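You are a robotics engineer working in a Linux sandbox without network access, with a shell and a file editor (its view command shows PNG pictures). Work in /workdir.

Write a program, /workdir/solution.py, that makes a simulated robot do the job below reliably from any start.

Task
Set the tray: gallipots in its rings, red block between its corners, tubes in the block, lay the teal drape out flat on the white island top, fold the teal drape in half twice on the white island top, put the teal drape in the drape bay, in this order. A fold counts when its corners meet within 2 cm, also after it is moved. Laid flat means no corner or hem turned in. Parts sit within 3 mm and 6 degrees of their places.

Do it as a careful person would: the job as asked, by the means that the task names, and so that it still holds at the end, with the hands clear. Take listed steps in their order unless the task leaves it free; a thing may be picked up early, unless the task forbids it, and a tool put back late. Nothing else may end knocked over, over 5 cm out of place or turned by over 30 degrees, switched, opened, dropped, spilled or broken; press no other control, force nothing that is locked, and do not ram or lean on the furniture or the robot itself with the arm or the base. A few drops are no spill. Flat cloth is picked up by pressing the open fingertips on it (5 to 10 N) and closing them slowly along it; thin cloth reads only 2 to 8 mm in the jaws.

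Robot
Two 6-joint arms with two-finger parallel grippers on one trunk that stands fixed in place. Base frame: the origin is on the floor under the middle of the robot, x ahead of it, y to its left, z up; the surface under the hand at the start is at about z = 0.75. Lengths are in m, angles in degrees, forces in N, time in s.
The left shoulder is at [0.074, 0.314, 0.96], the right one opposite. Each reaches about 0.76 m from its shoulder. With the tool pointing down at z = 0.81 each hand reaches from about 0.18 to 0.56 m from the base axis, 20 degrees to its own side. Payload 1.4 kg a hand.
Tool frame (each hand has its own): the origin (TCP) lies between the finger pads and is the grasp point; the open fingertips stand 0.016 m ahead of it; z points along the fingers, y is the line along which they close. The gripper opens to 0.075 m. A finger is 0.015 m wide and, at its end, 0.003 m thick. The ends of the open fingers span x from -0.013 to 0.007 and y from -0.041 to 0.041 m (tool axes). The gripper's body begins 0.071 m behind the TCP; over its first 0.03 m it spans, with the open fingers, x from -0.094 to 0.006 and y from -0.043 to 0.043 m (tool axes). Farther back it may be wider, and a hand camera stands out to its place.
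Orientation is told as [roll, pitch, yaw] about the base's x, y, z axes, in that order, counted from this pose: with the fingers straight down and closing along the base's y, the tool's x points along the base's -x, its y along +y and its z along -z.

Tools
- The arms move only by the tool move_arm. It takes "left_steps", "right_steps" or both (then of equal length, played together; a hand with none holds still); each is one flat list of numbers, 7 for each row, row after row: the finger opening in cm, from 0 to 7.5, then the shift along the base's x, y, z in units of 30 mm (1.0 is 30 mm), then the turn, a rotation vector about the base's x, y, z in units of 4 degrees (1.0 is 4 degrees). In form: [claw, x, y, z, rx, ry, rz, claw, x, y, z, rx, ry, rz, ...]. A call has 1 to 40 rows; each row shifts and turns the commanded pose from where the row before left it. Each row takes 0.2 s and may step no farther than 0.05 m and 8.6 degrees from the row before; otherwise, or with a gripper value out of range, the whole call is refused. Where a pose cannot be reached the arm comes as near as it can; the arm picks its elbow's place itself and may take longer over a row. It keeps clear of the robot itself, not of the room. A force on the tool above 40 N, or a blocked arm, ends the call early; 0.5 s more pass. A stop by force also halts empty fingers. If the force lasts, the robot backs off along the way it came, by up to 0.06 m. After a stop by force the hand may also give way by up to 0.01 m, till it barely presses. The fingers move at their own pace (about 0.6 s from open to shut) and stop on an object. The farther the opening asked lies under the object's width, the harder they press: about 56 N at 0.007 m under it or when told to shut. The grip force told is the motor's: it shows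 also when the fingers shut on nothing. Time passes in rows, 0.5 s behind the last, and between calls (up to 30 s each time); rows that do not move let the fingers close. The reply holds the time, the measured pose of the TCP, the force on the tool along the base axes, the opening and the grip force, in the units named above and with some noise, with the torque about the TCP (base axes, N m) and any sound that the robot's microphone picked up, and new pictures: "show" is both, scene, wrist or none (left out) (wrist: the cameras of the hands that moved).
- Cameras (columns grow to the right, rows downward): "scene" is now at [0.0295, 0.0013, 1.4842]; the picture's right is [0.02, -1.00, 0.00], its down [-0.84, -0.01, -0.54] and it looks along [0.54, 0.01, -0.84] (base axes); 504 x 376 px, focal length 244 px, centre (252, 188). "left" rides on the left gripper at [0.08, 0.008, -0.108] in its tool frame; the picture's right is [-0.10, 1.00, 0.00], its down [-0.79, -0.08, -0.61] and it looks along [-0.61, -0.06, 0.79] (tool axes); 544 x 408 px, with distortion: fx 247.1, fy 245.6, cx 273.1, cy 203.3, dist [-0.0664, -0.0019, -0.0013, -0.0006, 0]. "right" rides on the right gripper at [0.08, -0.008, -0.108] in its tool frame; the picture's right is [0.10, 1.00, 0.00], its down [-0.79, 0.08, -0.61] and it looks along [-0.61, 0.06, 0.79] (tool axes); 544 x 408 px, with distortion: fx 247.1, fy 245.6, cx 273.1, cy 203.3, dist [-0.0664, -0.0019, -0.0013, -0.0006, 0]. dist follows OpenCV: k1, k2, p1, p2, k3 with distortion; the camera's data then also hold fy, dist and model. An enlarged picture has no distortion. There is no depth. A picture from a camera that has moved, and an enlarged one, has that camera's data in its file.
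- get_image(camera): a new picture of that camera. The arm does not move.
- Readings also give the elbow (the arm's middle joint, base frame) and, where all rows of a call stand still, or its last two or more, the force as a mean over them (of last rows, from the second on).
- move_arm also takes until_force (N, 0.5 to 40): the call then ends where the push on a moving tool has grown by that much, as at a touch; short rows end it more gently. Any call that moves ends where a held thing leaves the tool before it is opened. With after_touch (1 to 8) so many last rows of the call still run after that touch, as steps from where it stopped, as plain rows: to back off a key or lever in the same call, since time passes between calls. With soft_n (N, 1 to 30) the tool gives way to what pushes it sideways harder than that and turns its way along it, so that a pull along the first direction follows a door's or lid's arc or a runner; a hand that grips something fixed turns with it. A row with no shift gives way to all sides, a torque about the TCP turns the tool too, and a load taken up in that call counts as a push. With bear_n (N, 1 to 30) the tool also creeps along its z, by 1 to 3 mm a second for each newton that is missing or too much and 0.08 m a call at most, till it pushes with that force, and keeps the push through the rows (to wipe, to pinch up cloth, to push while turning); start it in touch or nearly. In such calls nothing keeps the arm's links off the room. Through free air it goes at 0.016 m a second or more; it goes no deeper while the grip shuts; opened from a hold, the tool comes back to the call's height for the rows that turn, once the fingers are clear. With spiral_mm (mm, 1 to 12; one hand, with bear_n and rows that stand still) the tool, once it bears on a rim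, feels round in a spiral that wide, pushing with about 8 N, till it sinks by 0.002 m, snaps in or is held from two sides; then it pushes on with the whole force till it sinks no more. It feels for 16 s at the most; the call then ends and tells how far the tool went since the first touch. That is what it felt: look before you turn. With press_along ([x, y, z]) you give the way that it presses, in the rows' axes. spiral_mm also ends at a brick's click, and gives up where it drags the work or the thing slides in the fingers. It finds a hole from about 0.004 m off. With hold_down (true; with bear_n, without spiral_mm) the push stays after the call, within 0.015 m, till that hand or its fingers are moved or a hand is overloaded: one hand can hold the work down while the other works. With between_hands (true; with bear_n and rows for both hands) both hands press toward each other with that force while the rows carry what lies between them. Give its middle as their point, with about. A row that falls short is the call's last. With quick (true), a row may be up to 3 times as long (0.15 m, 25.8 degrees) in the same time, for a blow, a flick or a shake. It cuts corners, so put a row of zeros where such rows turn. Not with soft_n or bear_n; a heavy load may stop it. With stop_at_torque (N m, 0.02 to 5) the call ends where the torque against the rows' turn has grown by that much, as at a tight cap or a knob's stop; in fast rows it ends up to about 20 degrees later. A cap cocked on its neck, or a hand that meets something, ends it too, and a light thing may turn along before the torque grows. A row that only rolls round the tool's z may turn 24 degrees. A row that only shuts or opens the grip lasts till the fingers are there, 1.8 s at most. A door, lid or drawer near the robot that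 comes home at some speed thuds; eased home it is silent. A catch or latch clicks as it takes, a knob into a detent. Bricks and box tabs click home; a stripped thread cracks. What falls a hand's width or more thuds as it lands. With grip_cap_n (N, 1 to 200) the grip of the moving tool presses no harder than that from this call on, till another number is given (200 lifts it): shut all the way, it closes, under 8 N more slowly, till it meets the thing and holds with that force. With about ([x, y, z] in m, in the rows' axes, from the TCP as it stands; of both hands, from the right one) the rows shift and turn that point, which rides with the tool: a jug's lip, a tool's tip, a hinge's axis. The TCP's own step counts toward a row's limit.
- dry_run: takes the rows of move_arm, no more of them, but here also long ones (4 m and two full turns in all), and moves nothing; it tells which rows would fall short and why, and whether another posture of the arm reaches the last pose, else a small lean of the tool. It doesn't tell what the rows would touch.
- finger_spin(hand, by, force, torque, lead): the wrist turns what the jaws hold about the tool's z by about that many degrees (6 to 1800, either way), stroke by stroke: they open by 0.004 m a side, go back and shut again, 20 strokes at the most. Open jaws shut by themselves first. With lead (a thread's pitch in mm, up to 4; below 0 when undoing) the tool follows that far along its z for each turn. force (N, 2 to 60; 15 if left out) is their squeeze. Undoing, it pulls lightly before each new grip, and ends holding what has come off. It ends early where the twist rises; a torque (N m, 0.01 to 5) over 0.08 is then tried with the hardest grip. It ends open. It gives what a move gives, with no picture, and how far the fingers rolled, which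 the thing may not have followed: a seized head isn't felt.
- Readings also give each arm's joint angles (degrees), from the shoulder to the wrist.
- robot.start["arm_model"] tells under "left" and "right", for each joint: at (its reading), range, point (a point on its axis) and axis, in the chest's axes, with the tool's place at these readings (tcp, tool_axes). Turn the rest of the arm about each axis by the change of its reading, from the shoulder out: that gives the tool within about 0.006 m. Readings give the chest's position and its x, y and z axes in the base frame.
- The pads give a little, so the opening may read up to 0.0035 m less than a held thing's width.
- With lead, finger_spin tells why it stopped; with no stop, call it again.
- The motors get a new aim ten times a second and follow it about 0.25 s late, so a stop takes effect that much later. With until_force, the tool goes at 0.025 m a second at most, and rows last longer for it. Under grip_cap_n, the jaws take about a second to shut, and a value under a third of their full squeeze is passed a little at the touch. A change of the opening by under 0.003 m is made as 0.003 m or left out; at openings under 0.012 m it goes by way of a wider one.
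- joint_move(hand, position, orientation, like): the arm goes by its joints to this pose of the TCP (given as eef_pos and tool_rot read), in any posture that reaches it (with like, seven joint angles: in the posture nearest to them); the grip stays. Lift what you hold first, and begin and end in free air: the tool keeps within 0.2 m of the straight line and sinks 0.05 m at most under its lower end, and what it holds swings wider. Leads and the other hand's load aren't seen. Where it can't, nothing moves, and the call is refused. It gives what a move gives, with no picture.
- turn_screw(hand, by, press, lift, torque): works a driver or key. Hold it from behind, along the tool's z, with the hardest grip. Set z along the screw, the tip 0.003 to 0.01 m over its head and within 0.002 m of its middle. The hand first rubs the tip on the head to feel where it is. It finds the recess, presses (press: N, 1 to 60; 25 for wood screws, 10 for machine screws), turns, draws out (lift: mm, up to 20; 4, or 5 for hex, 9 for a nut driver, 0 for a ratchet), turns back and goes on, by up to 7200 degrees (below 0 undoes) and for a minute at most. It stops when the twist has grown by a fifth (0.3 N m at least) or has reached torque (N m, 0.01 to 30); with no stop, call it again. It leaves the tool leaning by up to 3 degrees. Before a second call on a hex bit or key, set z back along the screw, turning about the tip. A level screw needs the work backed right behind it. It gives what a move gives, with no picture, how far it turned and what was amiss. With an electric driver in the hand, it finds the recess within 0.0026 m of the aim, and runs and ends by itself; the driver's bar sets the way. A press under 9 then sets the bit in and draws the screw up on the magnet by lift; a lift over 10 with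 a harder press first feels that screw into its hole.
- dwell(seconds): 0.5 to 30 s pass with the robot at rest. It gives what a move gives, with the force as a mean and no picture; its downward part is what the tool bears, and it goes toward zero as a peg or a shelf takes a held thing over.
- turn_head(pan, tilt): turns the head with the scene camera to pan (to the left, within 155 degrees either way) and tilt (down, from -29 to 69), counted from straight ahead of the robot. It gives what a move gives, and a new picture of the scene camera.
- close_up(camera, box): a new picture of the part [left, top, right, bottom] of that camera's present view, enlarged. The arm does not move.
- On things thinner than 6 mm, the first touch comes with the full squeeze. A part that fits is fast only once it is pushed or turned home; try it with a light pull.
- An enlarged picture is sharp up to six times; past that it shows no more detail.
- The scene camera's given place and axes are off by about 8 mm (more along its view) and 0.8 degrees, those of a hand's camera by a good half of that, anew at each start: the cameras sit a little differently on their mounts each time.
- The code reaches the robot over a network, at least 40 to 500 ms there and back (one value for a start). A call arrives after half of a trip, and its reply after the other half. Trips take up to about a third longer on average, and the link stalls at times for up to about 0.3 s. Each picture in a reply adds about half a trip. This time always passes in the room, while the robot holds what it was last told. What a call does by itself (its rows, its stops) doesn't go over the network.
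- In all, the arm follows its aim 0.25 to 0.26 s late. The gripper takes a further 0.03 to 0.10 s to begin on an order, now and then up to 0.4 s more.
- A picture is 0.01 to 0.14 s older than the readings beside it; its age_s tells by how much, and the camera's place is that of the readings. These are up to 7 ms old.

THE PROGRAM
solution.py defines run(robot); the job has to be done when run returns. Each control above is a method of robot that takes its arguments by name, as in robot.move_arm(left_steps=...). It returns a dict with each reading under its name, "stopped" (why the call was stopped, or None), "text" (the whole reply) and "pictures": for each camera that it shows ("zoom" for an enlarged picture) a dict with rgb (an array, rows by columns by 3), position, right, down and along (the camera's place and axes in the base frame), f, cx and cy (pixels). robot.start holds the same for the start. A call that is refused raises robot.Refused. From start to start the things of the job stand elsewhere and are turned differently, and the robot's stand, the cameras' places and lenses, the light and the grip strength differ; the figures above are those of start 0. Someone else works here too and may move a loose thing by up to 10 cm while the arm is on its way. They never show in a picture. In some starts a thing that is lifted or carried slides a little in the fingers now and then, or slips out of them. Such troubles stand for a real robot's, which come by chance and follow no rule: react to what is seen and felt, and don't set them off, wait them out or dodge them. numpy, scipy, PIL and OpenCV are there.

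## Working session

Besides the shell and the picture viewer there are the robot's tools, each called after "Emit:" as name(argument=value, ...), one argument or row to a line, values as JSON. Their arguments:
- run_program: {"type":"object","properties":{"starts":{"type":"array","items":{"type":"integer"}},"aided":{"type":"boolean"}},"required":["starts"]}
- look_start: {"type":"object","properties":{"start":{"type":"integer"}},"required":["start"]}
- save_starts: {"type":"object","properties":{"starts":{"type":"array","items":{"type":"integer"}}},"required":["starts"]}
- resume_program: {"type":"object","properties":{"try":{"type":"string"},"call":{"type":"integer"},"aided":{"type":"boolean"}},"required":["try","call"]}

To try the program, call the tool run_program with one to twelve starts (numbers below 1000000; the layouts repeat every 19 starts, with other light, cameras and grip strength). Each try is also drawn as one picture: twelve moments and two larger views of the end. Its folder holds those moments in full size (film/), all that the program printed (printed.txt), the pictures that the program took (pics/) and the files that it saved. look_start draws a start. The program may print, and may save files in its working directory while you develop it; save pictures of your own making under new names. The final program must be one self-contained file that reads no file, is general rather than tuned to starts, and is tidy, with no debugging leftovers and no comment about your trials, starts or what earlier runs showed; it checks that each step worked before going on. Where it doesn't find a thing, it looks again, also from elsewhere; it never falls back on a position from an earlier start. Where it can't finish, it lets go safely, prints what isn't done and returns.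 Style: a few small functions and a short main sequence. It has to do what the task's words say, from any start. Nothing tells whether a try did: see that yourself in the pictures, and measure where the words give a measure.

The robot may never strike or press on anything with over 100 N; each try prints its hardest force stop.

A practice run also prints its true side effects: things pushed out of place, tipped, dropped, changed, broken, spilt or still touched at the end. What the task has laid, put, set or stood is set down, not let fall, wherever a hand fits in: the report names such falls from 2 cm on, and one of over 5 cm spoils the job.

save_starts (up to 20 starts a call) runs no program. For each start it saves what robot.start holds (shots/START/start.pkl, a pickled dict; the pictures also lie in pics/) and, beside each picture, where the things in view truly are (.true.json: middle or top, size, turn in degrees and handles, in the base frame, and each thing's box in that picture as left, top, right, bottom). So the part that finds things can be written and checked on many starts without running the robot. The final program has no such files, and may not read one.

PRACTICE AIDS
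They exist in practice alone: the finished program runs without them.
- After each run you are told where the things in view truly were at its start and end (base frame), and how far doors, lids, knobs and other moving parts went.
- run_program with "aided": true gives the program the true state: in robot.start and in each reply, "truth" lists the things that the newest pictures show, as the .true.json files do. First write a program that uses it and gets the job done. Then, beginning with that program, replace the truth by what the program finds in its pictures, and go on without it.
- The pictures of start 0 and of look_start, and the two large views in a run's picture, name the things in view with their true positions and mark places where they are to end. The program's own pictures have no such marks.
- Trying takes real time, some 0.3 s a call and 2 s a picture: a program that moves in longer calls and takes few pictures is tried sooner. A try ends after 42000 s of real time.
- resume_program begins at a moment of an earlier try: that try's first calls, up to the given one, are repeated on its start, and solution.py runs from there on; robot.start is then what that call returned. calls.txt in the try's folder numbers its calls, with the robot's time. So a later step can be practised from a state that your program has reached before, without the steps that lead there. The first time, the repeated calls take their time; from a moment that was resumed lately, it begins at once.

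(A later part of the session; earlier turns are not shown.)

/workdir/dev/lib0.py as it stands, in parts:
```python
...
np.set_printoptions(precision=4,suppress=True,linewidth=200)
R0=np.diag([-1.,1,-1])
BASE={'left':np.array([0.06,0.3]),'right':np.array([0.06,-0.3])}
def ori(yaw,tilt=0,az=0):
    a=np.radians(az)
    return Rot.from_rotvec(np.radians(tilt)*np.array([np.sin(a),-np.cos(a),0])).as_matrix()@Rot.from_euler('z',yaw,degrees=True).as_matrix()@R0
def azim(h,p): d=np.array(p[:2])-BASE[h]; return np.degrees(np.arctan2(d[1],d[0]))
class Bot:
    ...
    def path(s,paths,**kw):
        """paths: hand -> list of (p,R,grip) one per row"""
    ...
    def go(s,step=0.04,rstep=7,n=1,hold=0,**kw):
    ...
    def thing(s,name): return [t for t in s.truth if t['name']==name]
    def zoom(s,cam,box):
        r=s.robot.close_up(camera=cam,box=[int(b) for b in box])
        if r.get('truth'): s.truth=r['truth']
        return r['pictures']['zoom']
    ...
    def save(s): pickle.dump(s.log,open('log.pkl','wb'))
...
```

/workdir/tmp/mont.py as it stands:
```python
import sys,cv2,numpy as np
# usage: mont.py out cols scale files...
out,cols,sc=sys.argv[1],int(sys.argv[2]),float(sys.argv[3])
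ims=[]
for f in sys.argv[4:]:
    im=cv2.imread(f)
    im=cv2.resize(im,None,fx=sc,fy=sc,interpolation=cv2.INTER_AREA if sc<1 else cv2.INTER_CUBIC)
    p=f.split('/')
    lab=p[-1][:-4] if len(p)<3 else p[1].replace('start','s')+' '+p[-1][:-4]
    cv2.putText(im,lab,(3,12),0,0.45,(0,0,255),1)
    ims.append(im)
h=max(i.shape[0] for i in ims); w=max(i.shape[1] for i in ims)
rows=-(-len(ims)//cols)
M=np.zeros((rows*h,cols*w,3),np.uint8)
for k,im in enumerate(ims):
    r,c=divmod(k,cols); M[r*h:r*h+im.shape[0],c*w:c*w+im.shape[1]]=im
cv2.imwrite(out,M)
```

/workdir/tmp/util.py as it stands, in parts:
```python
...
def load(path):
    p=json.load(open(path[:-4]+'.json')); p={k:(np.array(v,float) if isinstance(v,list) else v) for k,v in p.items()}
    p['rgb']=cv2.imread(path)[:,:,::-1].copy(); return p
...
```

View /workdir/tmp/a.png

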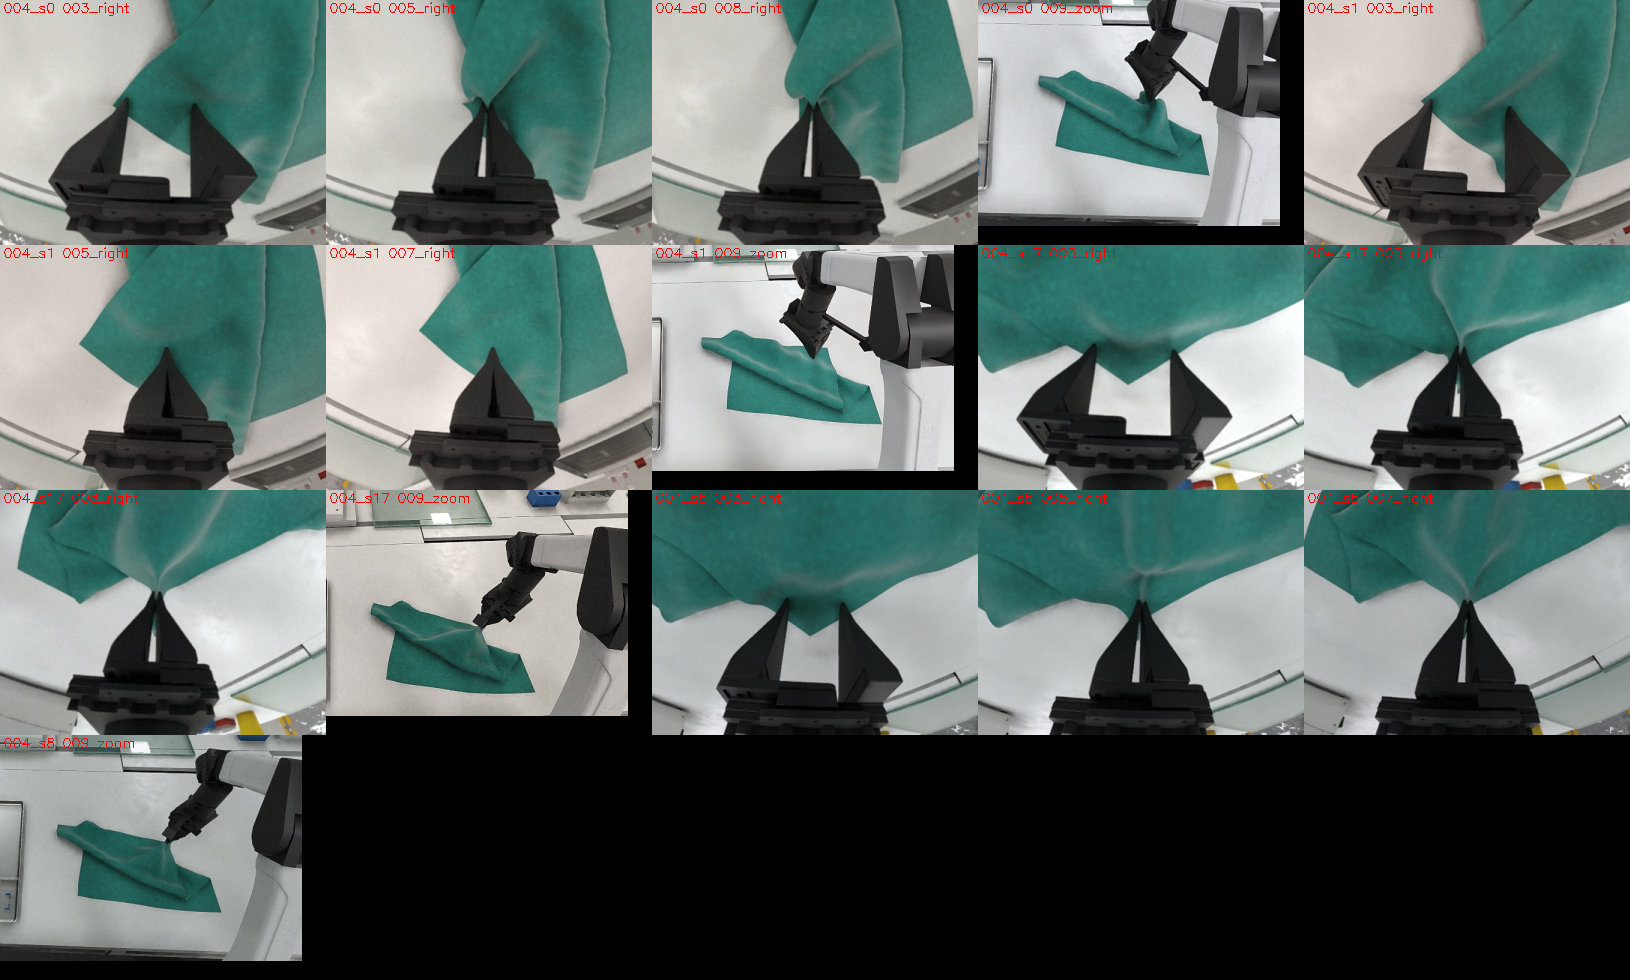

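```bash
cd /workdir
sed -i 's/^R0=np.diag/import builtins\n_LOG=open("log.txt","w")\ndef print(*a): builtins.print(*a,file=_LOG,flush=True)\nR0=np.diag/' dev/lib0.py
cat > dev/e3.py <<'E'
def run(robot):
    b=Bot(robot)
    t0=time.time()
    T=np.array(b.thing('transfer tray')[0]['centre'])
    rng=np.random.default_rng(1)
    M=np.array([T[0]-0.13,T[1],0.755])
    b.go(right=([0.2,-0.45,0.95],ori(0),7.5))
    for h in ('left','right'):
        for k in range(22):
            for _ in range(1000):
                p=M+[rng.uniform(-0.03,0.12),rng.uniform(-0.12,0.12) if h=='left' else rng.uniform(-0.26,-0.0),rng.uniform(0.10,0.2)]
                az=azim(h,p); tilt=rng.uniform(0,35); r=np.linalg.norm(p[:2]-BASE[h])
                if r>0.40+tilt*0.004 or r<0.2: continue
                R=ori(az+rng.uniform(-70,70),tilt,az+rng.uniform(-30,30))
                c=p+R@[0.08,0,-0.108]; al=R@[-0.61,0,0.79]; dn=R@[-0.79,0,-0.61]; rt=R@[0,1,0]
                if c[2]<0.9: continue
                ok=0
                for y in (-0.1,-0.05,0.02,0.09):
                    d=M+[0,y,0]-c; u,v=d@rt/(d@al),d@dn/(d@al)
                    ok+=(d@al>0 and abs(u)<1.0 and -0.7<v<-0.12)
                if ok>=4 or (ok>=3 and _>500): break
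            b.go(**{h:(p,R,7.5)},hold=1,show='wrist')
        b.go(**{h:([0.2,0.45 if h=='left' else -0.45,0.95],ori(0),7.5)})
    b.zoom('scene',[130,190,270,295])
    b.save(); print('real',time.time()-t0)
E
cat dev/lib0.py dev/e3.py > solution.py
```

```text
(no output)
```

Emit:
run_program(
  starts=[0,9,14],
  aided=true,
)

```text
start 0: the program ran to its end; ended at 96 s after 48 calls; force stops 0; side effects: none; picture: runs/005_start0/film.png
truly, at the start (base frame, m): steel gallipot middle [0.287, 0.375, 0.765], turned -32.0 degrees; steel gallipot middle [0.36, 0.375, 0.765], turned -90.0 degrees; red tube block middle [0.425, 0.362, 0.764], turned -100.0 degrees; flushing tube middle [0.519, 0.37, 0.794], turned -107.0 degrees; flushing tube middle [0.561, 0.357, 0.794], turned -107.0 degrees; teal drape middle [0.434, -0.245, 0.756], its own corners [[0.354, -0.088, 0.751], [0.28, -0.433, 0.751], [0.496, -0.38, 0.751], [0.569, -0.05, 0.751]], 48% lying open; white island top top [0.475, -0.165, 0.75], turned -90.0 degrees; drape bay top [0.486, 0.18, 0.754], turned -90.0 degrees; transfer tray middle [0.428, 0.18, 0.76], turned -90.0 degrees; island labels drawer middle [0.36, 0.115, 0.617], slid to 0.0 (shut 0.0, open 0.361); white tube stand middle [0.54, 0.363, 0.763], turned -107.0 degrees
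truly, at the end (base frame, m): steel gallipot middle [0.287, 0.375, 0.765], turned -32.0 degrees; steel gallipot middle [0.36, 0.375, 0.765], turned -90.0 degrees; red tube block middle [0.425, 0.362, 0.764], turned -100.0 degrees; flushing tube middle [0.519, 0.37, 0.794], turned -107.0 degrees; flushing tube middle [0.561, 0.357, 0.794], turned -107.0 degrees; teal drape middle [0.434, -0.245, 0.756], its own corners [[0.354, -0.088, 0.751], [0.28, -0.433, 0.751], [0.496, -0.38, 0.751], [0.569, -0.05, 0.751]], 48% lying open; white island top top [0.475, -0.165, 0.75], turned -90.0 degrees; drape bay top [0.486, 0.18, 0.754], turned -90.0 degrees; island denuding drawer middle [0.36, -0.495, 0.617], slid to 0.0 (shut 0.0, open 0.361); white tube stand middle [0.54, 0.363, 0.763], turned -107.0 degrees; transfer tray middle [0.428, 0.18, 0.76], turned -90.0 degrees
truly, parts that move: island labels drawer slides from 0 (shut) to 361 (open) mm: 0 at the start, 0 to 0 on the way, 0 at the end; island denuding drawer slides from 0 (shut) to 361 (open) mm: 0 at the start, 0 to 0 on the way, 0 at the end; island fourth cable flap turns from 0 (shut) to 95 (open) degrees: -0 at the start, -0 to -0 on the way, -0 at the end

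start 9: the program ran to its end; ended at 90 s after 48 calls; force stops 0; side effects: none; picture: runs/005_start9/film.png
truly, at the start (base frame, m): steel gallipot middle [0.295, 0.306, 0.765], turned -78.0 degrees; steel gallipot middle [0.361, 0.283, 0.765], turned -91.0 degrees; red tube block middle [0.435, 0.279, 0.764], turned -99.0 degrees; flushing tube middle [0.529, 0.255, 0.794], turned -75.0 degrees; flushing tube middle [0.571, 0.266, 0.794], turned -75.0 degrees; teal drape middle [0.462, -0.344, 0.756], its own corners [[0.314, -0.248, 0.751], [0.423, -0.584, 0.751], [0.583, -0.43, 0.751], [0.482, -0.108, 0.751]], 48% lying open; white island top top [0.475, -0.265, 0.75], turned -90.0 degrees; drape bay top [0.486, 0.08, 0.754], turned -90.0 degrees; transfer tray middle [0.428, 0.08, 0.76], turned -90.0 degrees; island labels drawer middle [0.36, 0.015, 0.617], slid to 0.0 (shut 0.0, open 0.361); white tube stand middle [0.55, 0.261, 0.763], turned -75.0 degrees
truly, at the end (base frame, m): steel gallipot middle [0.295, 0.306, 0.765], turned -78.0 degrees; steel gallipot middle [0.361, 0.283, 0.765], turned -91.0 degrees; red tube block middle [0.435, 0.279, 0.764], turned -99.0 degrees; flushing tube middle [0.529, 0.255, 0.794], turned -75.0 degrees; flushing tube middle [0.571, 0.266, 0.794], turned -75.0 degrees; teal drape middle [0.462, -0.344, 0.756], its own corners [[0.314, -0.248, 0.751], [0.423, -0.584, 0.751], [0.583, -0.43, 0.751], [0.482, -0.108, 0.751]], 48% lying open; white island top top [0.475, -0.265, 0.75], turned -90.0 degrees; drape bay top [0.486, 0.08, 0.754], turned -90.0 degrees; island denuding drawer middle [0.36, -0.595, 0.617], slid to 0.0 (shut 0.0, open 0.361); white tube stand middle [0.55,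 0.261, 0.763], turned -75.0 degrees
truly, parts that move: island labels drawer slides from 0 (shut) to 361 (open) mm: 0 at the start, 0 to 0 on the way, 0 at the end; island denuding drawer slides from 0 (shut) to 361 (open) mm: 0 at the start, 0 to 0 on the way, 0 at the end; island fourth cable flap turns from 0 (shut) to 95 (open) degrees: -0 at the start, -0 to -0 on the way, -0 at the end

start 14: the program ran to its end; ended at 104 s after 48 calls; force stops 0; side effects: none; picture: runs/005_start14/film.png
truly, at the start (base frame, m): steel gallipot middle [0.297, 0.261, 0.765], turned -72.0 degrees; steel gallipot middle [0.381, 0.255, 0.765], turned 105.0 degrees; red tube block middle [0.491, 0.275, 0.764], turned -83.0 degrees; flushing tube middle [0.564, 0.294, 0.794], turned -93.0 degrees; flushing tube middle [0.608, 0.292, 0.794], turned -93.0 degrees; teal drape middle [0.379, -0.332, 0.756], its own corners [[0.26, -0.202, 0.751], [0.279, -0.554, 0.751], [0.473, -0.445, 0.751], [0.458, -0.109, 0.751]], 47% lying open; white island top top [0.475, -0.265, 0.75], turned -90.0 degrees; drape bay top [0.486, 0.08, 0.754], turned -90.0 degrees; transfer tray middle [0.428, 0.08, 0.76], turned -90.0 degrees; island labels drawer middle [0.36, 0.015, 0.617], slid to 0.0 (shut 0.0, open 0.361); white tube stand middle [0.586, 0.293, 0.763], turned -93.0 degrees
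truly, at the end (base frame, m): steel gallipot middle [0.297, 0.261, 0.765], turned -72.0 degrees; steel gallipot middle [0.381, 0.255, 0.765], turned 105.0 degrees; red tube block middle [0.491, 0.275, 0.764], turned -83.0 degrees; flushing tube middle [0.564, 0.294, 0.794], turned -93.0 degrees; flushing tube middle [0.608, 0.292, 0.794], turned -93.0 degrees; teal drape middle [0.379, -0.332, 0.756], its own corners [[0.26, -0.202, 0.751], [0.279, -0.554, 0.751], [0.473, -0.445, 0.751], [0.458, -0.109, 0.751]], 47% lying open; white island top top [0.475, -0.265, 0.75], turned -90.0 degrees; drape bay top [0.486, 0.08, 0.754], turned -90.0 degrees; island denuding drawer middle [0.36, -0.595, 0.617], slid to 0.0 (shut 0.0, open 0.361)
truly, parts that move: island labels drawer slides from 0 (shut) to 361 (open) mm: 0 at the start, 0 to 0 on the way, 0 at the end; island denuding drawer slides from 0 (shut) to 361 (open) mm: 0 at the start, 0 to 0 on the way, 0 at the end; island fourth cable flap turns from 0 (shut) to 95 (open) degrees: -0 at the start, -0 to -0 on the way, -0 at the end
```

```bash
cd /workdir; d=runs/005_start0; tail -3 $d/log.txt;  python3 tmp/mont.py tmp/a.png 6 0.45 $(ls $d/pics/00[2-9]_left.png $d/pics/01[0-3]_left.png $d/pics/02[5-9]_right.png $d/pics/03[0-6]_right.png)
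```

```text
t=92.7 right cmd [0.3138 0.026  0.9323] at [0.3108, 0.0258, 0.9354] [-4.8, -24.1, 57.9] F [-2.3, -3.5, -1.1] w 0.0749 0.1 {'show': 'wrist'} 
t=96.1 right cmd [ 0.2  -0.45  0.95] at [0.1984, -0.4467, 0.9507] [0.3, -0.7, -0.3] F [-2.5, 2.1, -2.1] w 0.0749 0.1 {} 
real 75.82747387886047ls: cannot access 'runs/005_start0/pics/02[5-9]_right.png': No such file or directory
```

View /workdir/tmp/a.png

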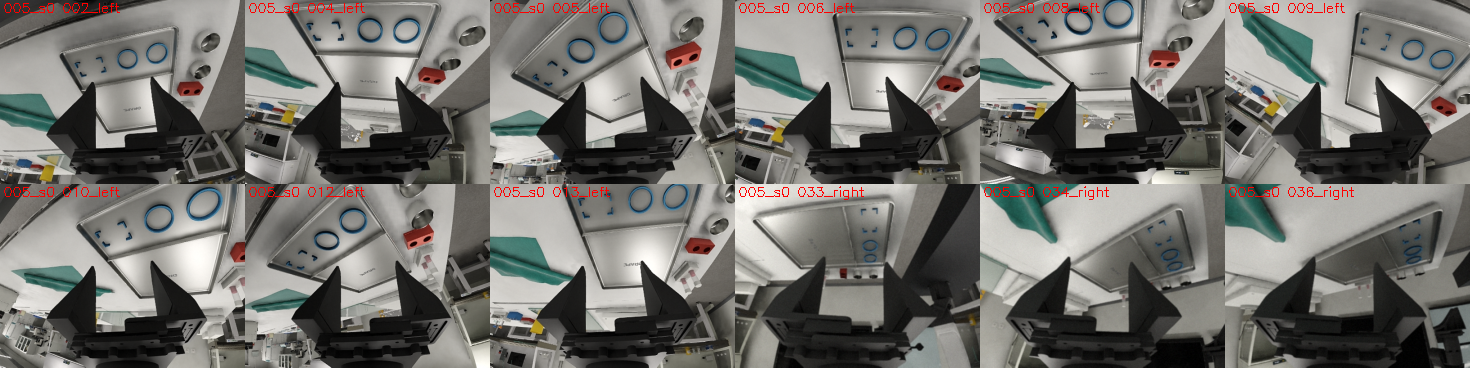

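```bash
cd /workdir; cat > tmp/marks.py <<'E'
import sys; sys.path.insert(0,'/workdir/tmp')
from util import *
import glob,pickle,os
from scipy.optimize import least_squares
from scipy.spatial.transform import Rotation as Rot
np.set_printoptions(precision=4,suppress=True,linewidth=200)
def camrays(p,uv):
    uv=np.asarray(uv,float)
    x=(uv[:,0]-p['cx'])/p['f']; y=(uv[:,1]-p['cy'])/p.get('fy',p['f'])
    if 'dist' in p:
        xy=cv2.undistortPointsIter(np.stack([x,y],1)[:,None],np.eye(3),np.array(p['dist']),None,None,(3,30,1e-8))[:,0]; x,y=xy.T
    return np.stack([x,y,np.ones_like(x)],1)
def camR(p): 
    M=np.stack([p['right'],p['down'],p['along']],1); return Rot.from_matrix(M).as_matrix()
def white(rgb):
    f=rgb.reshape(-1,3).astype(float); f=f[(f.max(1)<250)&(f.min(1)>60)]
    r=np.median(f/f.mean(1,keepdims=True),0); return rgb/r
def blue_edges(p,off=0.5):
    im=white(p['rgb']); R,G,B=cv2.split(cv2.GaussianBlur(im,(0,0),0.6))
    c=B-R; rel=c/(B+R+10)
    core=((rel>0.22)&(B>G*1.12)&(c>18)).astype(np.uint8)
    near=cv2.dilate(core,np.ones((5,5)))
    loc=cv2.dilate(c*core,np.ones((5,5)))
    s=np.where(near>0,c/np.maximum(loc,18),0)
    U=3; s=cv2.resize(s,None,fx=U,fy=U,interpolation=cv2.INTER_LINEAR)
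    cs,_=cv2.findContours((s>0.5).astype(np.uint8),cv2.RETR_LIST,cv2.CHAIN_APPROX_NONE)
    pts=np.vstack([c[::3,0] for c in cs if len(c)>25]+[np.zeros((0,2))])
    uv=(pts+0.5)/U-0.5+off
    h,w=R.shape
    return uv[(uv[:,0]>2)&(uv[:,0]<w-2)&(uv[:,1]>2)&(uv[:,1]<h-2)]
def box2(x,y,hx,hy):
    dx=np.abs(x)-hx; dy=np.abs(y)-hy
    return np.hypot(np.maximum(dx,0),np.maximum(dy,0))+np.minimum(np.maximum(dx,dy),0)
G0=dict(y1=0.09,y2=0.02,yc=-0.072,xc=0.0,ri=0.0228,ro=0.0255,h=0.006,hx=0.0175,hy=0.0315,t=0.003,l=0.014,hc=0.006)
def sdf(c,D,g):
    out=[]
    for u in np.linspace(0,1,5):
        P=c+D*((g['h']*u-c[2])/D[:,2])[:,None]
        r=np.minimum(np.hypot(P[:,0],P[:,1]-g['y1']),np.hypot(P[:,0],P[:,1]-g['y2']))
        d=np.abs(r-(g['ri']+g['ro'])/2)-(g['ro']-g['ri'])/2
        P=c+D*((g['hc']*u-c[2])/D[:,2])[:,None]
        x=np.abs(P[:,0]-g['xc'])-g['hx']-g['t']; y=np.abs(P[:,1]-g['yc'])-g['hy']-g['t']
        e=np.minimum(box2(x+g['t']/2,y+g['l']/2,g['t']/2,g['l']/2),box2(x+g['l']/2,y+g['t']/2,g['l']/2,g['t']/2))
        out.append(np.minimum(d,e))
    return np.min(out,0)
def pose(p,x,O):
    return p['position']+x[:3]-O,Rot.from_rotvec(x[3:]).as_matrix()@camR(p)
def fitpose(p,O,g,x0=None):
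    uv=blue_edges(p); r=camrays(p,uv)
    D=r@camR(p).T; P=p['position']-O; P=P+D*((0.003-P[2])/D[:,2])[:,None]
    k=(D[:,2]<0)&(np.abs(P[:,0])<0.07)&(np.abs(P[:,1])<0.16); r=r[k]; uv=uv[k]
    if len(r)<150: return None
    def res(x,r=r):
        c,R=pose(p,x,O); return sdf(c,r@R.T,g)
    if x0 is None:
        st=[]
        for dx in np.arange(-0.03,0.031,0.006):
            for dy in np.arange(-0.03,0.031,0.006):
                x=np.r_[dx,dy,0,0,0,0]; st.append((np.minimum(np.abs(res(x,r[::6])),0.008).mean(),tuple(x)))
        st.sort(); c=[]
        for _,x in st[:3]:
            x=least_squares(lambda x:np.r_[res(x,r[::3]),x[:3]*0.2,x[3:]*0.03],x,loss='soft_l1',f_scale=0.003).x
            s=least_squares(res,x,loss='cauchy',f_scale=0.0005); c.append((s.cost,tuple(s.x)))
        x0=np.array(min(c)[1])
    s=least_squares(res,x0,loss='cauchy',f_scale=0.0004)
    cov=np.linalg.inv(s.jac.T@s.jac+1e-9*np.eye(6))*np.median(np.abs(s.fun))**2*2.2*4
    return s.x,r,np.median(np.abs(s.fun)),cov
def origin(run):
    L=pickle.load(open(run+'/log.pkl','rb'))
    T=[t for l in L for t in l[0].get('truth',[]) if t['name']=='transfer tray'][0]['centre']
    return np.array([T[0]-0.13,T[1],0.754]),L
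if __name__=='__main__':
    g=dict(G0); data=[]
    for run in ('runs/005_start0','runs/005_start9','runs/005_start14'):
        O,L=origin(run)
        for f in sorted(glob.glob(run+'/pics/*_left.png'))[1:]:
            p=load(f); o=fitpose(p,O,g)
            if o and o[2]<0.0005: data.append([p,O,o[0],o[1]])
            print(f,o and (o[0][:3]*1000).round(1),o and np.degrees(o[0][3:]).round(1),o and round(o[2]*1000,2),o and len(o[1]))
    keys=['yc','xc','ri','ro','h','hx','hy','t','l','hc']
    for it in range(6):
        def res(v):
            gg={**g,**dict(zip(keys,v))}; out=[]
            for p,O,x,r in data:
                c,R=pose(p,x,O); out.append(sdf(c,r[::2]@R.T,gg))
            return np.concatenate(out)
        s=least_squares(res,[g[k] for k in keys],loss='cauchy',f_scale=0.0004,x_scale=0.001); g.update(zip(keys,s.x))
        print({k:round(float(v)*1000,2) for k,v in g.items()},np.median(np.abs(s.fun)))
        for d in data: d[2]=fitpose(d[0],d[1],g,d[2])[0]
E
time python3 tmp/marks.py | awk 'NR%3==0 || /y1/'
```

```text
runs/005_start0/pics/005_left.png [-23.7  -6.5  -1.2] [ 2.2 -5.6  3.3] 0.46 823
runs/005_start0/pics/009_left.png [-34.8  -1.  -16.4] [ 0.8 -7.2  2.4] 0.56 677
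runs/005_start0/pics/013_left.png [-35.2  -2.7 -14. ] [ 1.  -8.4  2.2] 0.56 775
runs/005_start0/pics/017_left.png [-24.9  -5.8  -9.5] [ 1.4 -6.3  2.6] 0.57 750
runs/005_start0/pics/021_left.png [-41.8  -2.3 -16.1] [ 0.8 -9.4  2.1] 0.56 760
runs/005_start0/pics/025_left.png [-26.6 -11.9   0.8] [ 3.5 -5.6  2.9] 0.42 691
runs/005_start0/pics/029_left.png [-21.6 -11.9   1.4] [ 3.4 -4.5  3.4] 0.41 810
runs/005_start9/pics/003_left.png [-24.1  -4.7 -16.8] [ 2.2 -7.6 -2.1] 0.59 827
runs/005_start9/pics/007_left.png [-41.4   2.1 -22.6] [ 0.5 -8.8 -3.4] 0.47 616
runs/005_start9/pics/011_left.png [-35.8   6.9 -14.6] [-0.2 -9.3 -3.8] 0.49 841
runs/005_start9/pics/015_left.png [-24.1  -5.6  -5.6] [ 2.5 -5.2 -2.4] 0.41 652
runs/005_start9/pics/019_left.png [-43.1   3.9 -17.6] [ 0.1 -8.5 -3.8] 0.41 589
runs/005_start9/pics/023_left.png [-17.1   2.2  -6.5] [ 1.6 -4.4 -3.4] 0.48 809
runs/005_start9/pics/027_left.png [-23.8   0.8 -11.1] [ 1.5 -6.1 -3. ] 0.62 862
runs/005_start14/pics/002_left.png [-7.9  9.7  8.3] [4.5 0.2 1.9] 0.53 766
runs/005_start14/pics/006_left.png [-27.1  -1.3  -8.6] [ 5.2 -4.7  1.2] 0.41 788
runs/005_start14/pics/010_left.png [-17.2   1.9   6.3] [ 5.6 -2.   1.3] 0.39 819
runs/005_start14/pics/014_left.png [-28.6  -0.1  -3. ] [ 5.5 -5.2  1.5] 0.34 801
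runs/005_start14/pics/018_left.png [-18.7   2.2   8. ] [ 5.6 -2.1  1.3] 0.38 700
runs/005_start14/pics/022_left.png [-10.6   2.8  -8.8] [ 5.1 -1.1  2.2] 0.45 892
runs/005_start14/pics/026_left.png [-7.2  8.9  7.1] [4.9 0.7 2. ] 0.43 604
runs/005_start14/pics/030_left.png [-25.1  -1.5 -11.6] [ 5.7 -4.6  2. ] 0.45 887
{'y1': 90.0, 'y2': 20.0, 'yc': -71.94, 'xc': -0.79, 'ri': 22.57, 'ro': 25.26, 'h': 6.4, 'hx': 18.83, 'hy': 31.76, 't': 0.7, 'l': 109.0, 'hc': 9.02} 0.00029892781054867076
{'y1': 90.0, 'y2': 20.0, 'yc': -71.95, 'xc': -0.76, 'ri': 22.45, 'ro': 25.05, 'h': 6.65, 'hx': 18.75, 'hy': 31.77, 't': 0.7, 'l': 109.0, 'hc': 9.11} 0.00026785584710327034
{'y1': 90.0, 'y2': 20.0, 'yc': -71.95, 'xc': -0.72, 'ri': 22.35, 'ro': 24.91, 'h': 6.76, 'hx': 18.69, 'hy': 31.78, 't': 0.71, 'l': 249.49, 'hc': 9.2} 0.00024600433210818576
{'y1': 90.0, 'y2': 20.0, 'yc': -71.98, 'xc': -0.69, 'ri': 22.25, 'ro': 24.84, 'h': 6.77, 'hx': 18.63, 'hy': 31.83, 't': 0.72, 'l': 249.49, 'hc': 9.26} 0.00023451745199565277
{'y1': 90.0, 'y2': 20.0, 'yc': -72.0, 'xc': -0.64, 'ri': 22.15, 'ro': 24.8, 'h': 6.72, 'hx': 18.58, 'hy': 31.86, 't': 0.73, 'l': 514.13, 'hc': 9.26} 0.0002245359512357547
{'y1': 90.0, 'y2': 20.0, 'yc': -72.02, 'xc': -0.6, 'ri': 22.07, 'ro': 24.79, 'h': 6.64, 'hx': 18.54, 'hy': 31.89, 't': 0.73, 'l': 514.16, 'hc': 9.27} 0.00021876061507479852
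real	1m28.280s
user	1m42.237s
sys	0m2.523s
```

```bash
cd /workdir; python3 - <<'E'
import sys; sys.path.insert(0,'tmp')
from marks import *
a=cv2.imread('runs/002_start0/pics/011_zoom.png')[0:110,40:460]
b=cv2.imread('runs/002_start0/pics/007_zoom.png')[150:260,30:450]
p=load('runs/005_start0/pics/004_left.png'); uv=blue_edges(p)
c=p['rgb'][:,:,::-1][10:120,120:420].copy(); c=cv2.resize(c,None,fx=4.2,fy=4.2,interpolation=cv2.INTER_CUBIC)
for u,v in uv: cv2.circle(c,(int((u-120)*4.2),int((v-10)*4.2)),0,(0,0,255),1)
cv2.imwrite('tmp/a.png',np.vstack([cv2.resize(x,None,fx=3,fy=3,interpolation=cv2.INTER_CUBIC) for x in (a,b)]+[c]))
E
```

```text
(no output)
```

View /workdir/tmp/a.png

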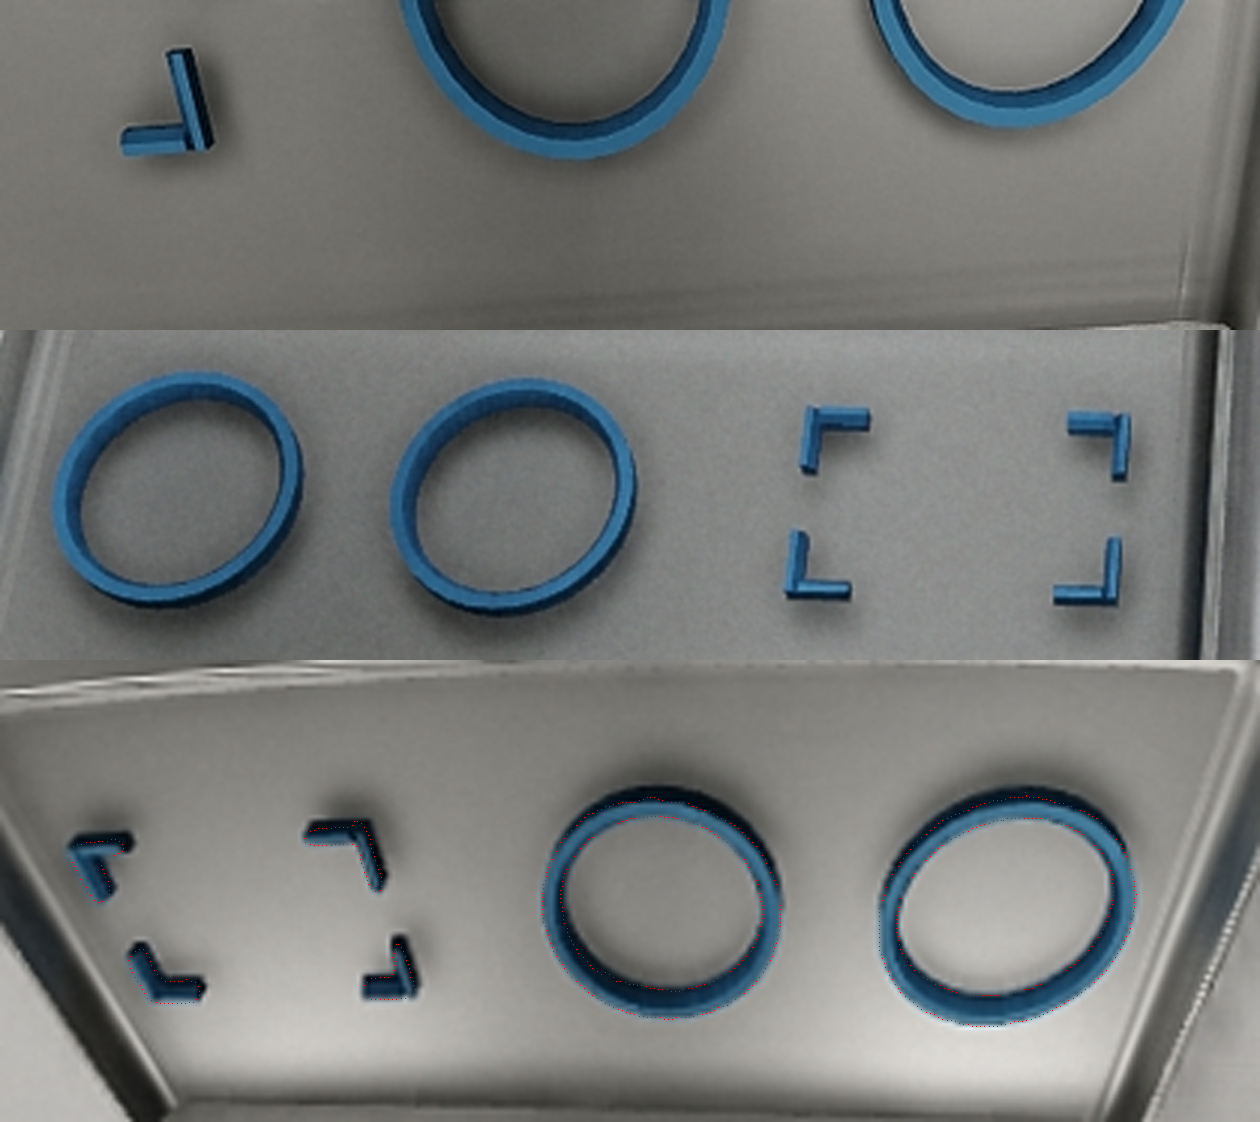

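```bash
cd /workdir; cat >> dev/lib0.py <<'E'
def proj(p,X):
    X=np.asarray(X,float); d=X-p['position']
    x=d@p['right']/(d@p['along']); y=d@p['down']/(d@p['along'])
    return np.stack([p['cx']+p['f']*x,p['cy']+p.get('fy',p['f'])*y],-1)
def zoomat(b,cam,pic,X,mag):
    u,v=proj(pic,X); h,w=pic['rgb'].shape[:2]; a,c=w/mag/2,h/mag/2
    u=np.clip(u,a,w-a); v=np.clip(v,c,h-c)
    return b.zoom(cam,[u-a,v-c,u+a,v+c])
E
cat > dev/e4.py <<'E'
def run(robot):
    b=Bot(robot)
    T=np.array(b.thing('transfer tray')[0]['centre'])
    M=np.array([T[0]-0.13,T[1],0.755])
    b.go(right=([0.2,-0.45,0.95],ori(0),7.5))
    def look(p,R,pts,g=7.5):
        c=b.cmd['left'][0]
        b.go(left=([c[0],c[1],0.9],None,g))
        b.go(left=([p[0],p[1],0.9],R,g))
        r=b.go(left=(p,R,g),hold=1,show='wrist'); pic=r['pictures']['left']
        for X,m in pts: zoomat(b,'left',pic,X,m)
    p=M+[0,0.02,0.045]; look(p,ori(-45,38,-45),[(M+[0,0.02,0],3.5),(M+[0,-0.04,0],4.5)])
    p=M+[0.0,-0.072,0.04]; look(p,ori(0,35,0),[(M+[0,-0.072,0],2.5)])
    g=np.array(b.thing('steel gallipot')[1]['centre']); look(g+[-0.02,0,0.04],ori(10,35,10),[(g,3)])
    g=np.array(b.thing('red tube block')[0]['centre']); look(g+[-0.01,0,0.04],ori(0,20,0),[(g,2.5)])
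    g=np.array(b.thing('flushing tube')[0]['centre']); look(g+[-0.035,0,0.035],ori(10,40,10),[(g,1.8)])
    look(g+[-0.035,-0.07,0.03],ori(45,40,25),[(g+[0.02,0,0],1.8)])
    r=b.go(left=([0.45,0.15,0.88],ori(0,10,0),0),hold=1,show='both'); pic=r['pictures']['left']
    zoomat(b,'left',pic,b.pose('left')[0],4)
    zoomat(b,'scene',r['pictures']['scene'],b.pose('left')[0]+[0,0,0.05],4)
    r=b.go(left=(None,ori(-80,0,0),3),hold=1,show='both')
    zoomat(b,'scene',r['pictures']['scene'],b.pose('left')[0]+[0,0,0.05],4)
    b.save()
E
cat dev/lib0.py dev/e4.py > solution.py
```

```text
(no output)
```

Emit:
run_program(
  starts=[0],
  aided=true,
)

```text
start 0: the program ran to its end; ended at 39 s after 31 calls; force stops 0; side effects: none; picture: runs/006_start0/film.png
truly, at the start (base frame, m): steel gallipot middle [0.287, 0.375, 0.765], turned -32.0 degrees; steel gallipot middle [0.36, 0.375, 0.765], turned -90.0 degrees; red tube block middle [0.425, 0.362, 0.764], turned -100.0 degrees; flushing tube middle [0.519, 0.37, 0.794], turned -107.0 degrees; flushing tube middle [0.561, 0.357, 0.794], turned -107.0 degrees; teal drape middle [0.434, -0.245, 0.756], its own corners [[0.354, -0.088, 0.751], [0.28, -0.433, 0.751], [0.496, -0.38, 0.751], [0.569, -0.05, 0.751]], 48% lying open; white island top top [0.475, -0.165, 0.75], turned -90.0 degrees; drape bay top [0.486, 0.18, 0.754], turned -90.0 degrees; transfer tray middle [0.428, 0.18, 0.76], turned -90.0 degrees; island labels drawer middle [0.36, 0.115, 0.617], slid to 0.0 (shut 0.0, open 0.361); white tube stand middle [0.54, 0.363, 0.763], turned -107.0 degrees
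truly, at the end (base frame, m): steel gallipot middle [0.287, 0.375, 0.765], turned -32.0 degrees; steel gallipot middle [0.36, 0.375, 0.765], turned -90.0 degrees; red tube block middle [0.425, 0.362, 0.764], turned -100.0 degrees; flushing tube middle [0.519, 0.37, 0.794], turned -107.0 degrees; flushing tube middle [0.561, 0.357, 0.794], turned -107.0 degrees; teal drape middle [0.434, -0.245, 0.756], its own corners [[0.354, -0.088, 0.751], [0.28, -0.433, 0.751], [0.496, -0.38, 0.751], [0.569, -0.05, 0.751]], 48% lying open; white island top top [0.475, -0.165, 0.75], turned -90.0 degrees; drape bay top [0.486, 0.18, 0.754], turned -90.0 degrees; transfer tray middle [0.428, 0.18, 0.76], turned -90.0 degrees; white tube stand middle [0.54, 0.363, 0.763], turned -107.0 degrees; island labels drawer middle [0.36, 0.115, 0.617], slid to 0.0 (shut 0.0, open 0.361); island denuding drawer middle [0.36, -0.495, 0.617], slid to 0.0 (shut 0.0, open 0.361); island fourth cable flap middle [0.808, -0.013, 0.742], turned to -0.0 degrees (shut 0.0, open 95.0)
truly, parts that move: island labels drawer slides from 0 (shut) to 361 (open) mm: 0 at the start, 0 to 0 on the way, 0 at the end; island denuding drawer slides from 0 (shut) to 361 (open) mm: 0 at the start, 0 to 0 on the way, 0 at the end; island tissue drawer slides from 0 (shut) to 361 (open) mm: 0 at the start, 0 to 0 on the way, 0 at the end; island fourth cable flap turns from 0 (shut) to 95 (open) degrees: -0 at the start, -0 to -0 on the way, -0 at the end
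```

```bash
cd /workdir; d=runs/006_start0; grep -i stop $d/log.txt;  python3 tmp/mont.py tmp/a.png 4 0.9 $(ls $d/pics/*_zoom.png)
```

```text
(no output)
```

View /workdir/tmp/a.png

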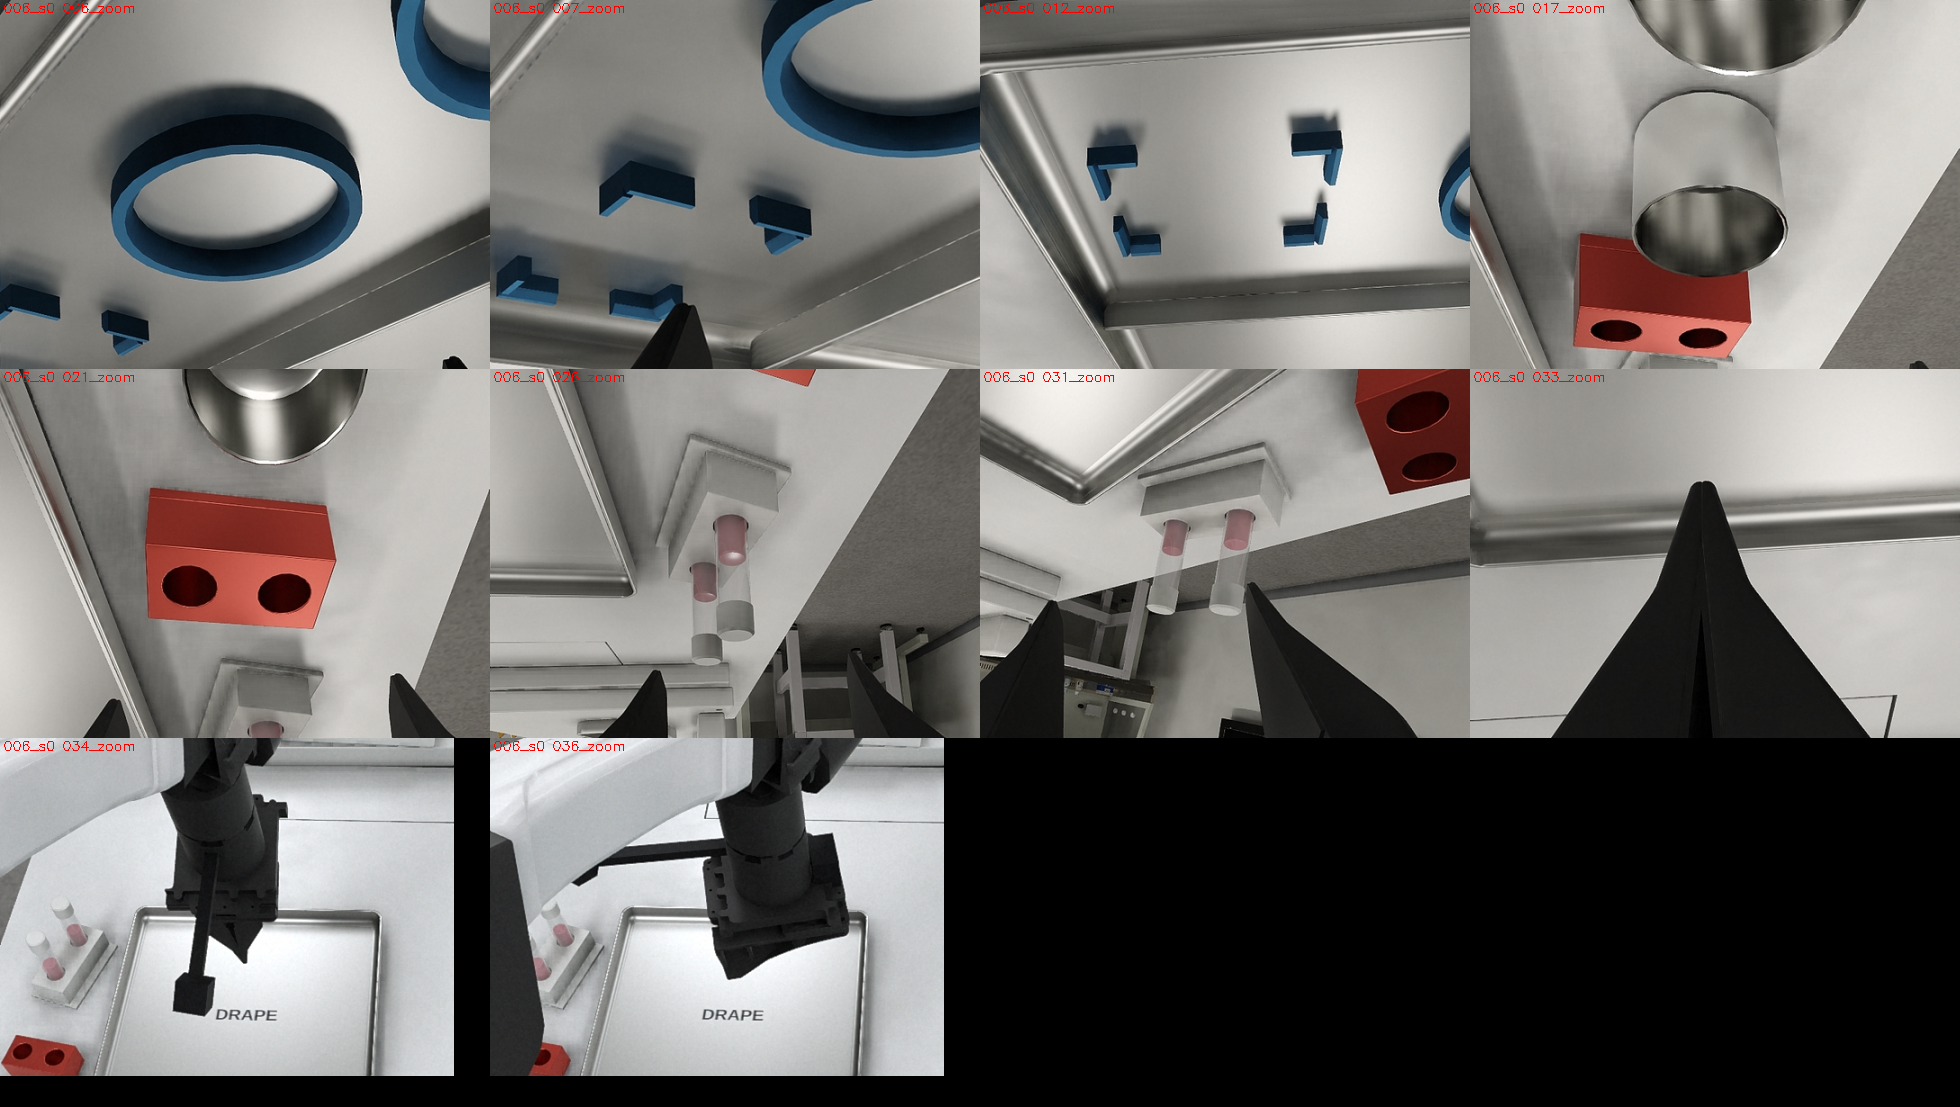

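```bash
cd /workdir; python3 - <<'E'
import re
s=open('tmp/marks.py').read()
a=s.index('def blue_edges'); b=s.index('def box2')
s=s[:a]+'''def refine(gray,mask,reach=2.5,off=0.5):
    """outline of mask moved to the steepest rise of gray outwards"""
    cs,_=cv2.findContours(mask,cv2.RETR_LIST,cv2.CHAIN_APPROX_NONE)
    pts=np.vstack([c[:,0] for c in cs if len(c)>10]+[np.zeros((0,2),int)])
    if not len(pts): return np.zeros((0,2))
    sm=cv2.GaussianBlur(mask.astype(np.float32),(0,0),1.2)
    n=-np.stack([cv2.Sobel(sm,-1,1,0)[pts[:,1],pts[:,0]],cv2.Sobel(sm,-1,0,1)[pts[:,1],pts[:,0]]],1)
    n/=np.linalg.norm(n,axis=1,keepdims=True)+1e-9
    t=np.arange(-reach,reach+1.51,0.25)
    Q=(pts[:,None]+n[:,None]*t[None,:,None]).astype(np.float32)
    prof=cv2.remap(gray.astype(np.float32),Q[...,0],Q[...,1],cv2.INTER_CUBIC,borderMode=cv2.BORDER_REPLICATE)
    g=prof[:,4:]-prof[:,:-4]; k=g.argmax(1); top=g.max(1)
    w=np.maximum(g-0.6*top[:,None],0)*(np.abs(np.arange(g.shape[1])-k[:,None])<7)
    d=(w*t[2:-2]).sum(1)/(w.sum(1)+1e-9)
    uv=pts+n*d[:,None]+off; h,wd=gray.shape
    return uv[(top>6)&(k>0)&(k<g.shape[1]-1)&(uv[:,0]>3)&(uv[:,0]<wd-3)&(uv[:,1]>3)&(uv[:,1]<h-3)]
OFF=0.5
def blue_edges(p):
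    im=white(p['rgb']); R,G,B=cv2.split(cv2.GaussianBlur(im,(0,0),0.7))
    rel=(B-R)/(B+R+8)
    core=((rel>0.28)&(B>G*1.15)&(B-R>20)).astype(np.uint8)
    m=(((rel>0.17)&(B>G*1.05))|(R<22)).astype(np.uint8)&cv2.dilate(core,np.ones((3,3)),iterations=max(3,int(p['f']/60)))
    m=cv2.morphologyEx(m,cv2.MORPH_CLOSE,np.ones((3,3)))
    return refine(im[...,0]*0.8+im[...,1]*0.2,m,off=OFF)
'''+s[b:]
s=s.replace("ri=0.0228,ro=0.0255,h=0.006,hx=0.0175,hy=0.0315,t=0.003,l=0.014,hc=0.006","ri=0.0225,ro=0.0255,h=0.008,hx=0.0175,hy=0.0315,t=0.003,l=0.014,hc=0.006")
s=s[:s.index("if __name__")]
open('tmp/marks.py','w').write(s)
E
cat > tmp/geo.py <<'E'
from marks import *
import marks
g=dict(G0); data=[]
for run in ('runs/005_start0','runs/005_start9','runs/005_start14'):
    O,L=origin(run)
    for f in sorted(glob.glob(run+'/pics/*_left.png'))[1::2]:
        p=load(f); o=fitpose(p,O,g)
        if o and o[2]<0.0008: data.append([p,O,o[0],o[1]])
keys=['yc','xc','ri','ro','h','hx','hy','t','l','hc']
v=np.array([g[k] for k in keys]+[0,0,1.0]); n=len(v)
def res(v,d,x):
    p,O,_,r=d; c,R=pose(p,x,O); r=r*[v[-1],v[-1],1]+[v[-3],v[-2],0]
    return sdf(c,r@R.T,{**g,**dict(zip(keys,v))})
for free in (10,13):
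  for it in range(14):
    H=np.zeros((n,n)); B=np.zeros(n); keep=[]; allr=[]
    for d in data:
        x=d[2]; r0=res(v,d,x); w=1/np.sqrt(1+(r0/0.0003)**2); allr.append(r0)
        Jv=np.stack([(res(v+np.eye(n)[i]*2e-5,d,x)-r0)/2e-5*w for i in range(n)],1); Jv[:,free:]=0
        Jx=np.stack([(res(v,d,x+np.eye(6)[i]*2e-5)-r0)/2e-5*w for i in range(6)],1)
        Pi=np.linalg.pinv(Jx); A=Jv-Jx@(Pi@Jv); H+=A.T@A; B+=A.T@(r0*w); keep.append((Pi@Jv,Pi@(r0*w)))
    dv=-np.linalg.solve(H+np.eye(n)*1,B); v=v+dv
    for d,(a,b) in zip(data,keep): d[2]=d[2]-b-a@dv
  print({k:round(float(x)*1000,2) for k,x in zip(keys,v)},v[-3]*247,v[-2]*247,v[-1],np.median(np.abs(np.concatenate(allr))))
  for d in data[::4]: print((d[2][:3]*1000).round(1),np.degrees(d[2][3:]).round(1))
E
cd tmp; cd ..; time PYTHONPATH=tmp python3 tmp/geo.py
```

```text
Traceback (most recent call last):
  File "/workdir/tmp/geo.py", line 1, in <module>
    from marks import *
  File "/workdir/tmp/marks.py", line 2, in <module>
    from util import *
  File "/workdir/tmp/util.py", line 1, in <module>
    import json,cv2,numpy as np
ModuleNotFoundError: No module named 'cv2'

real	0m0.029s
user	0m0.021s
sys	0m0.008s
```

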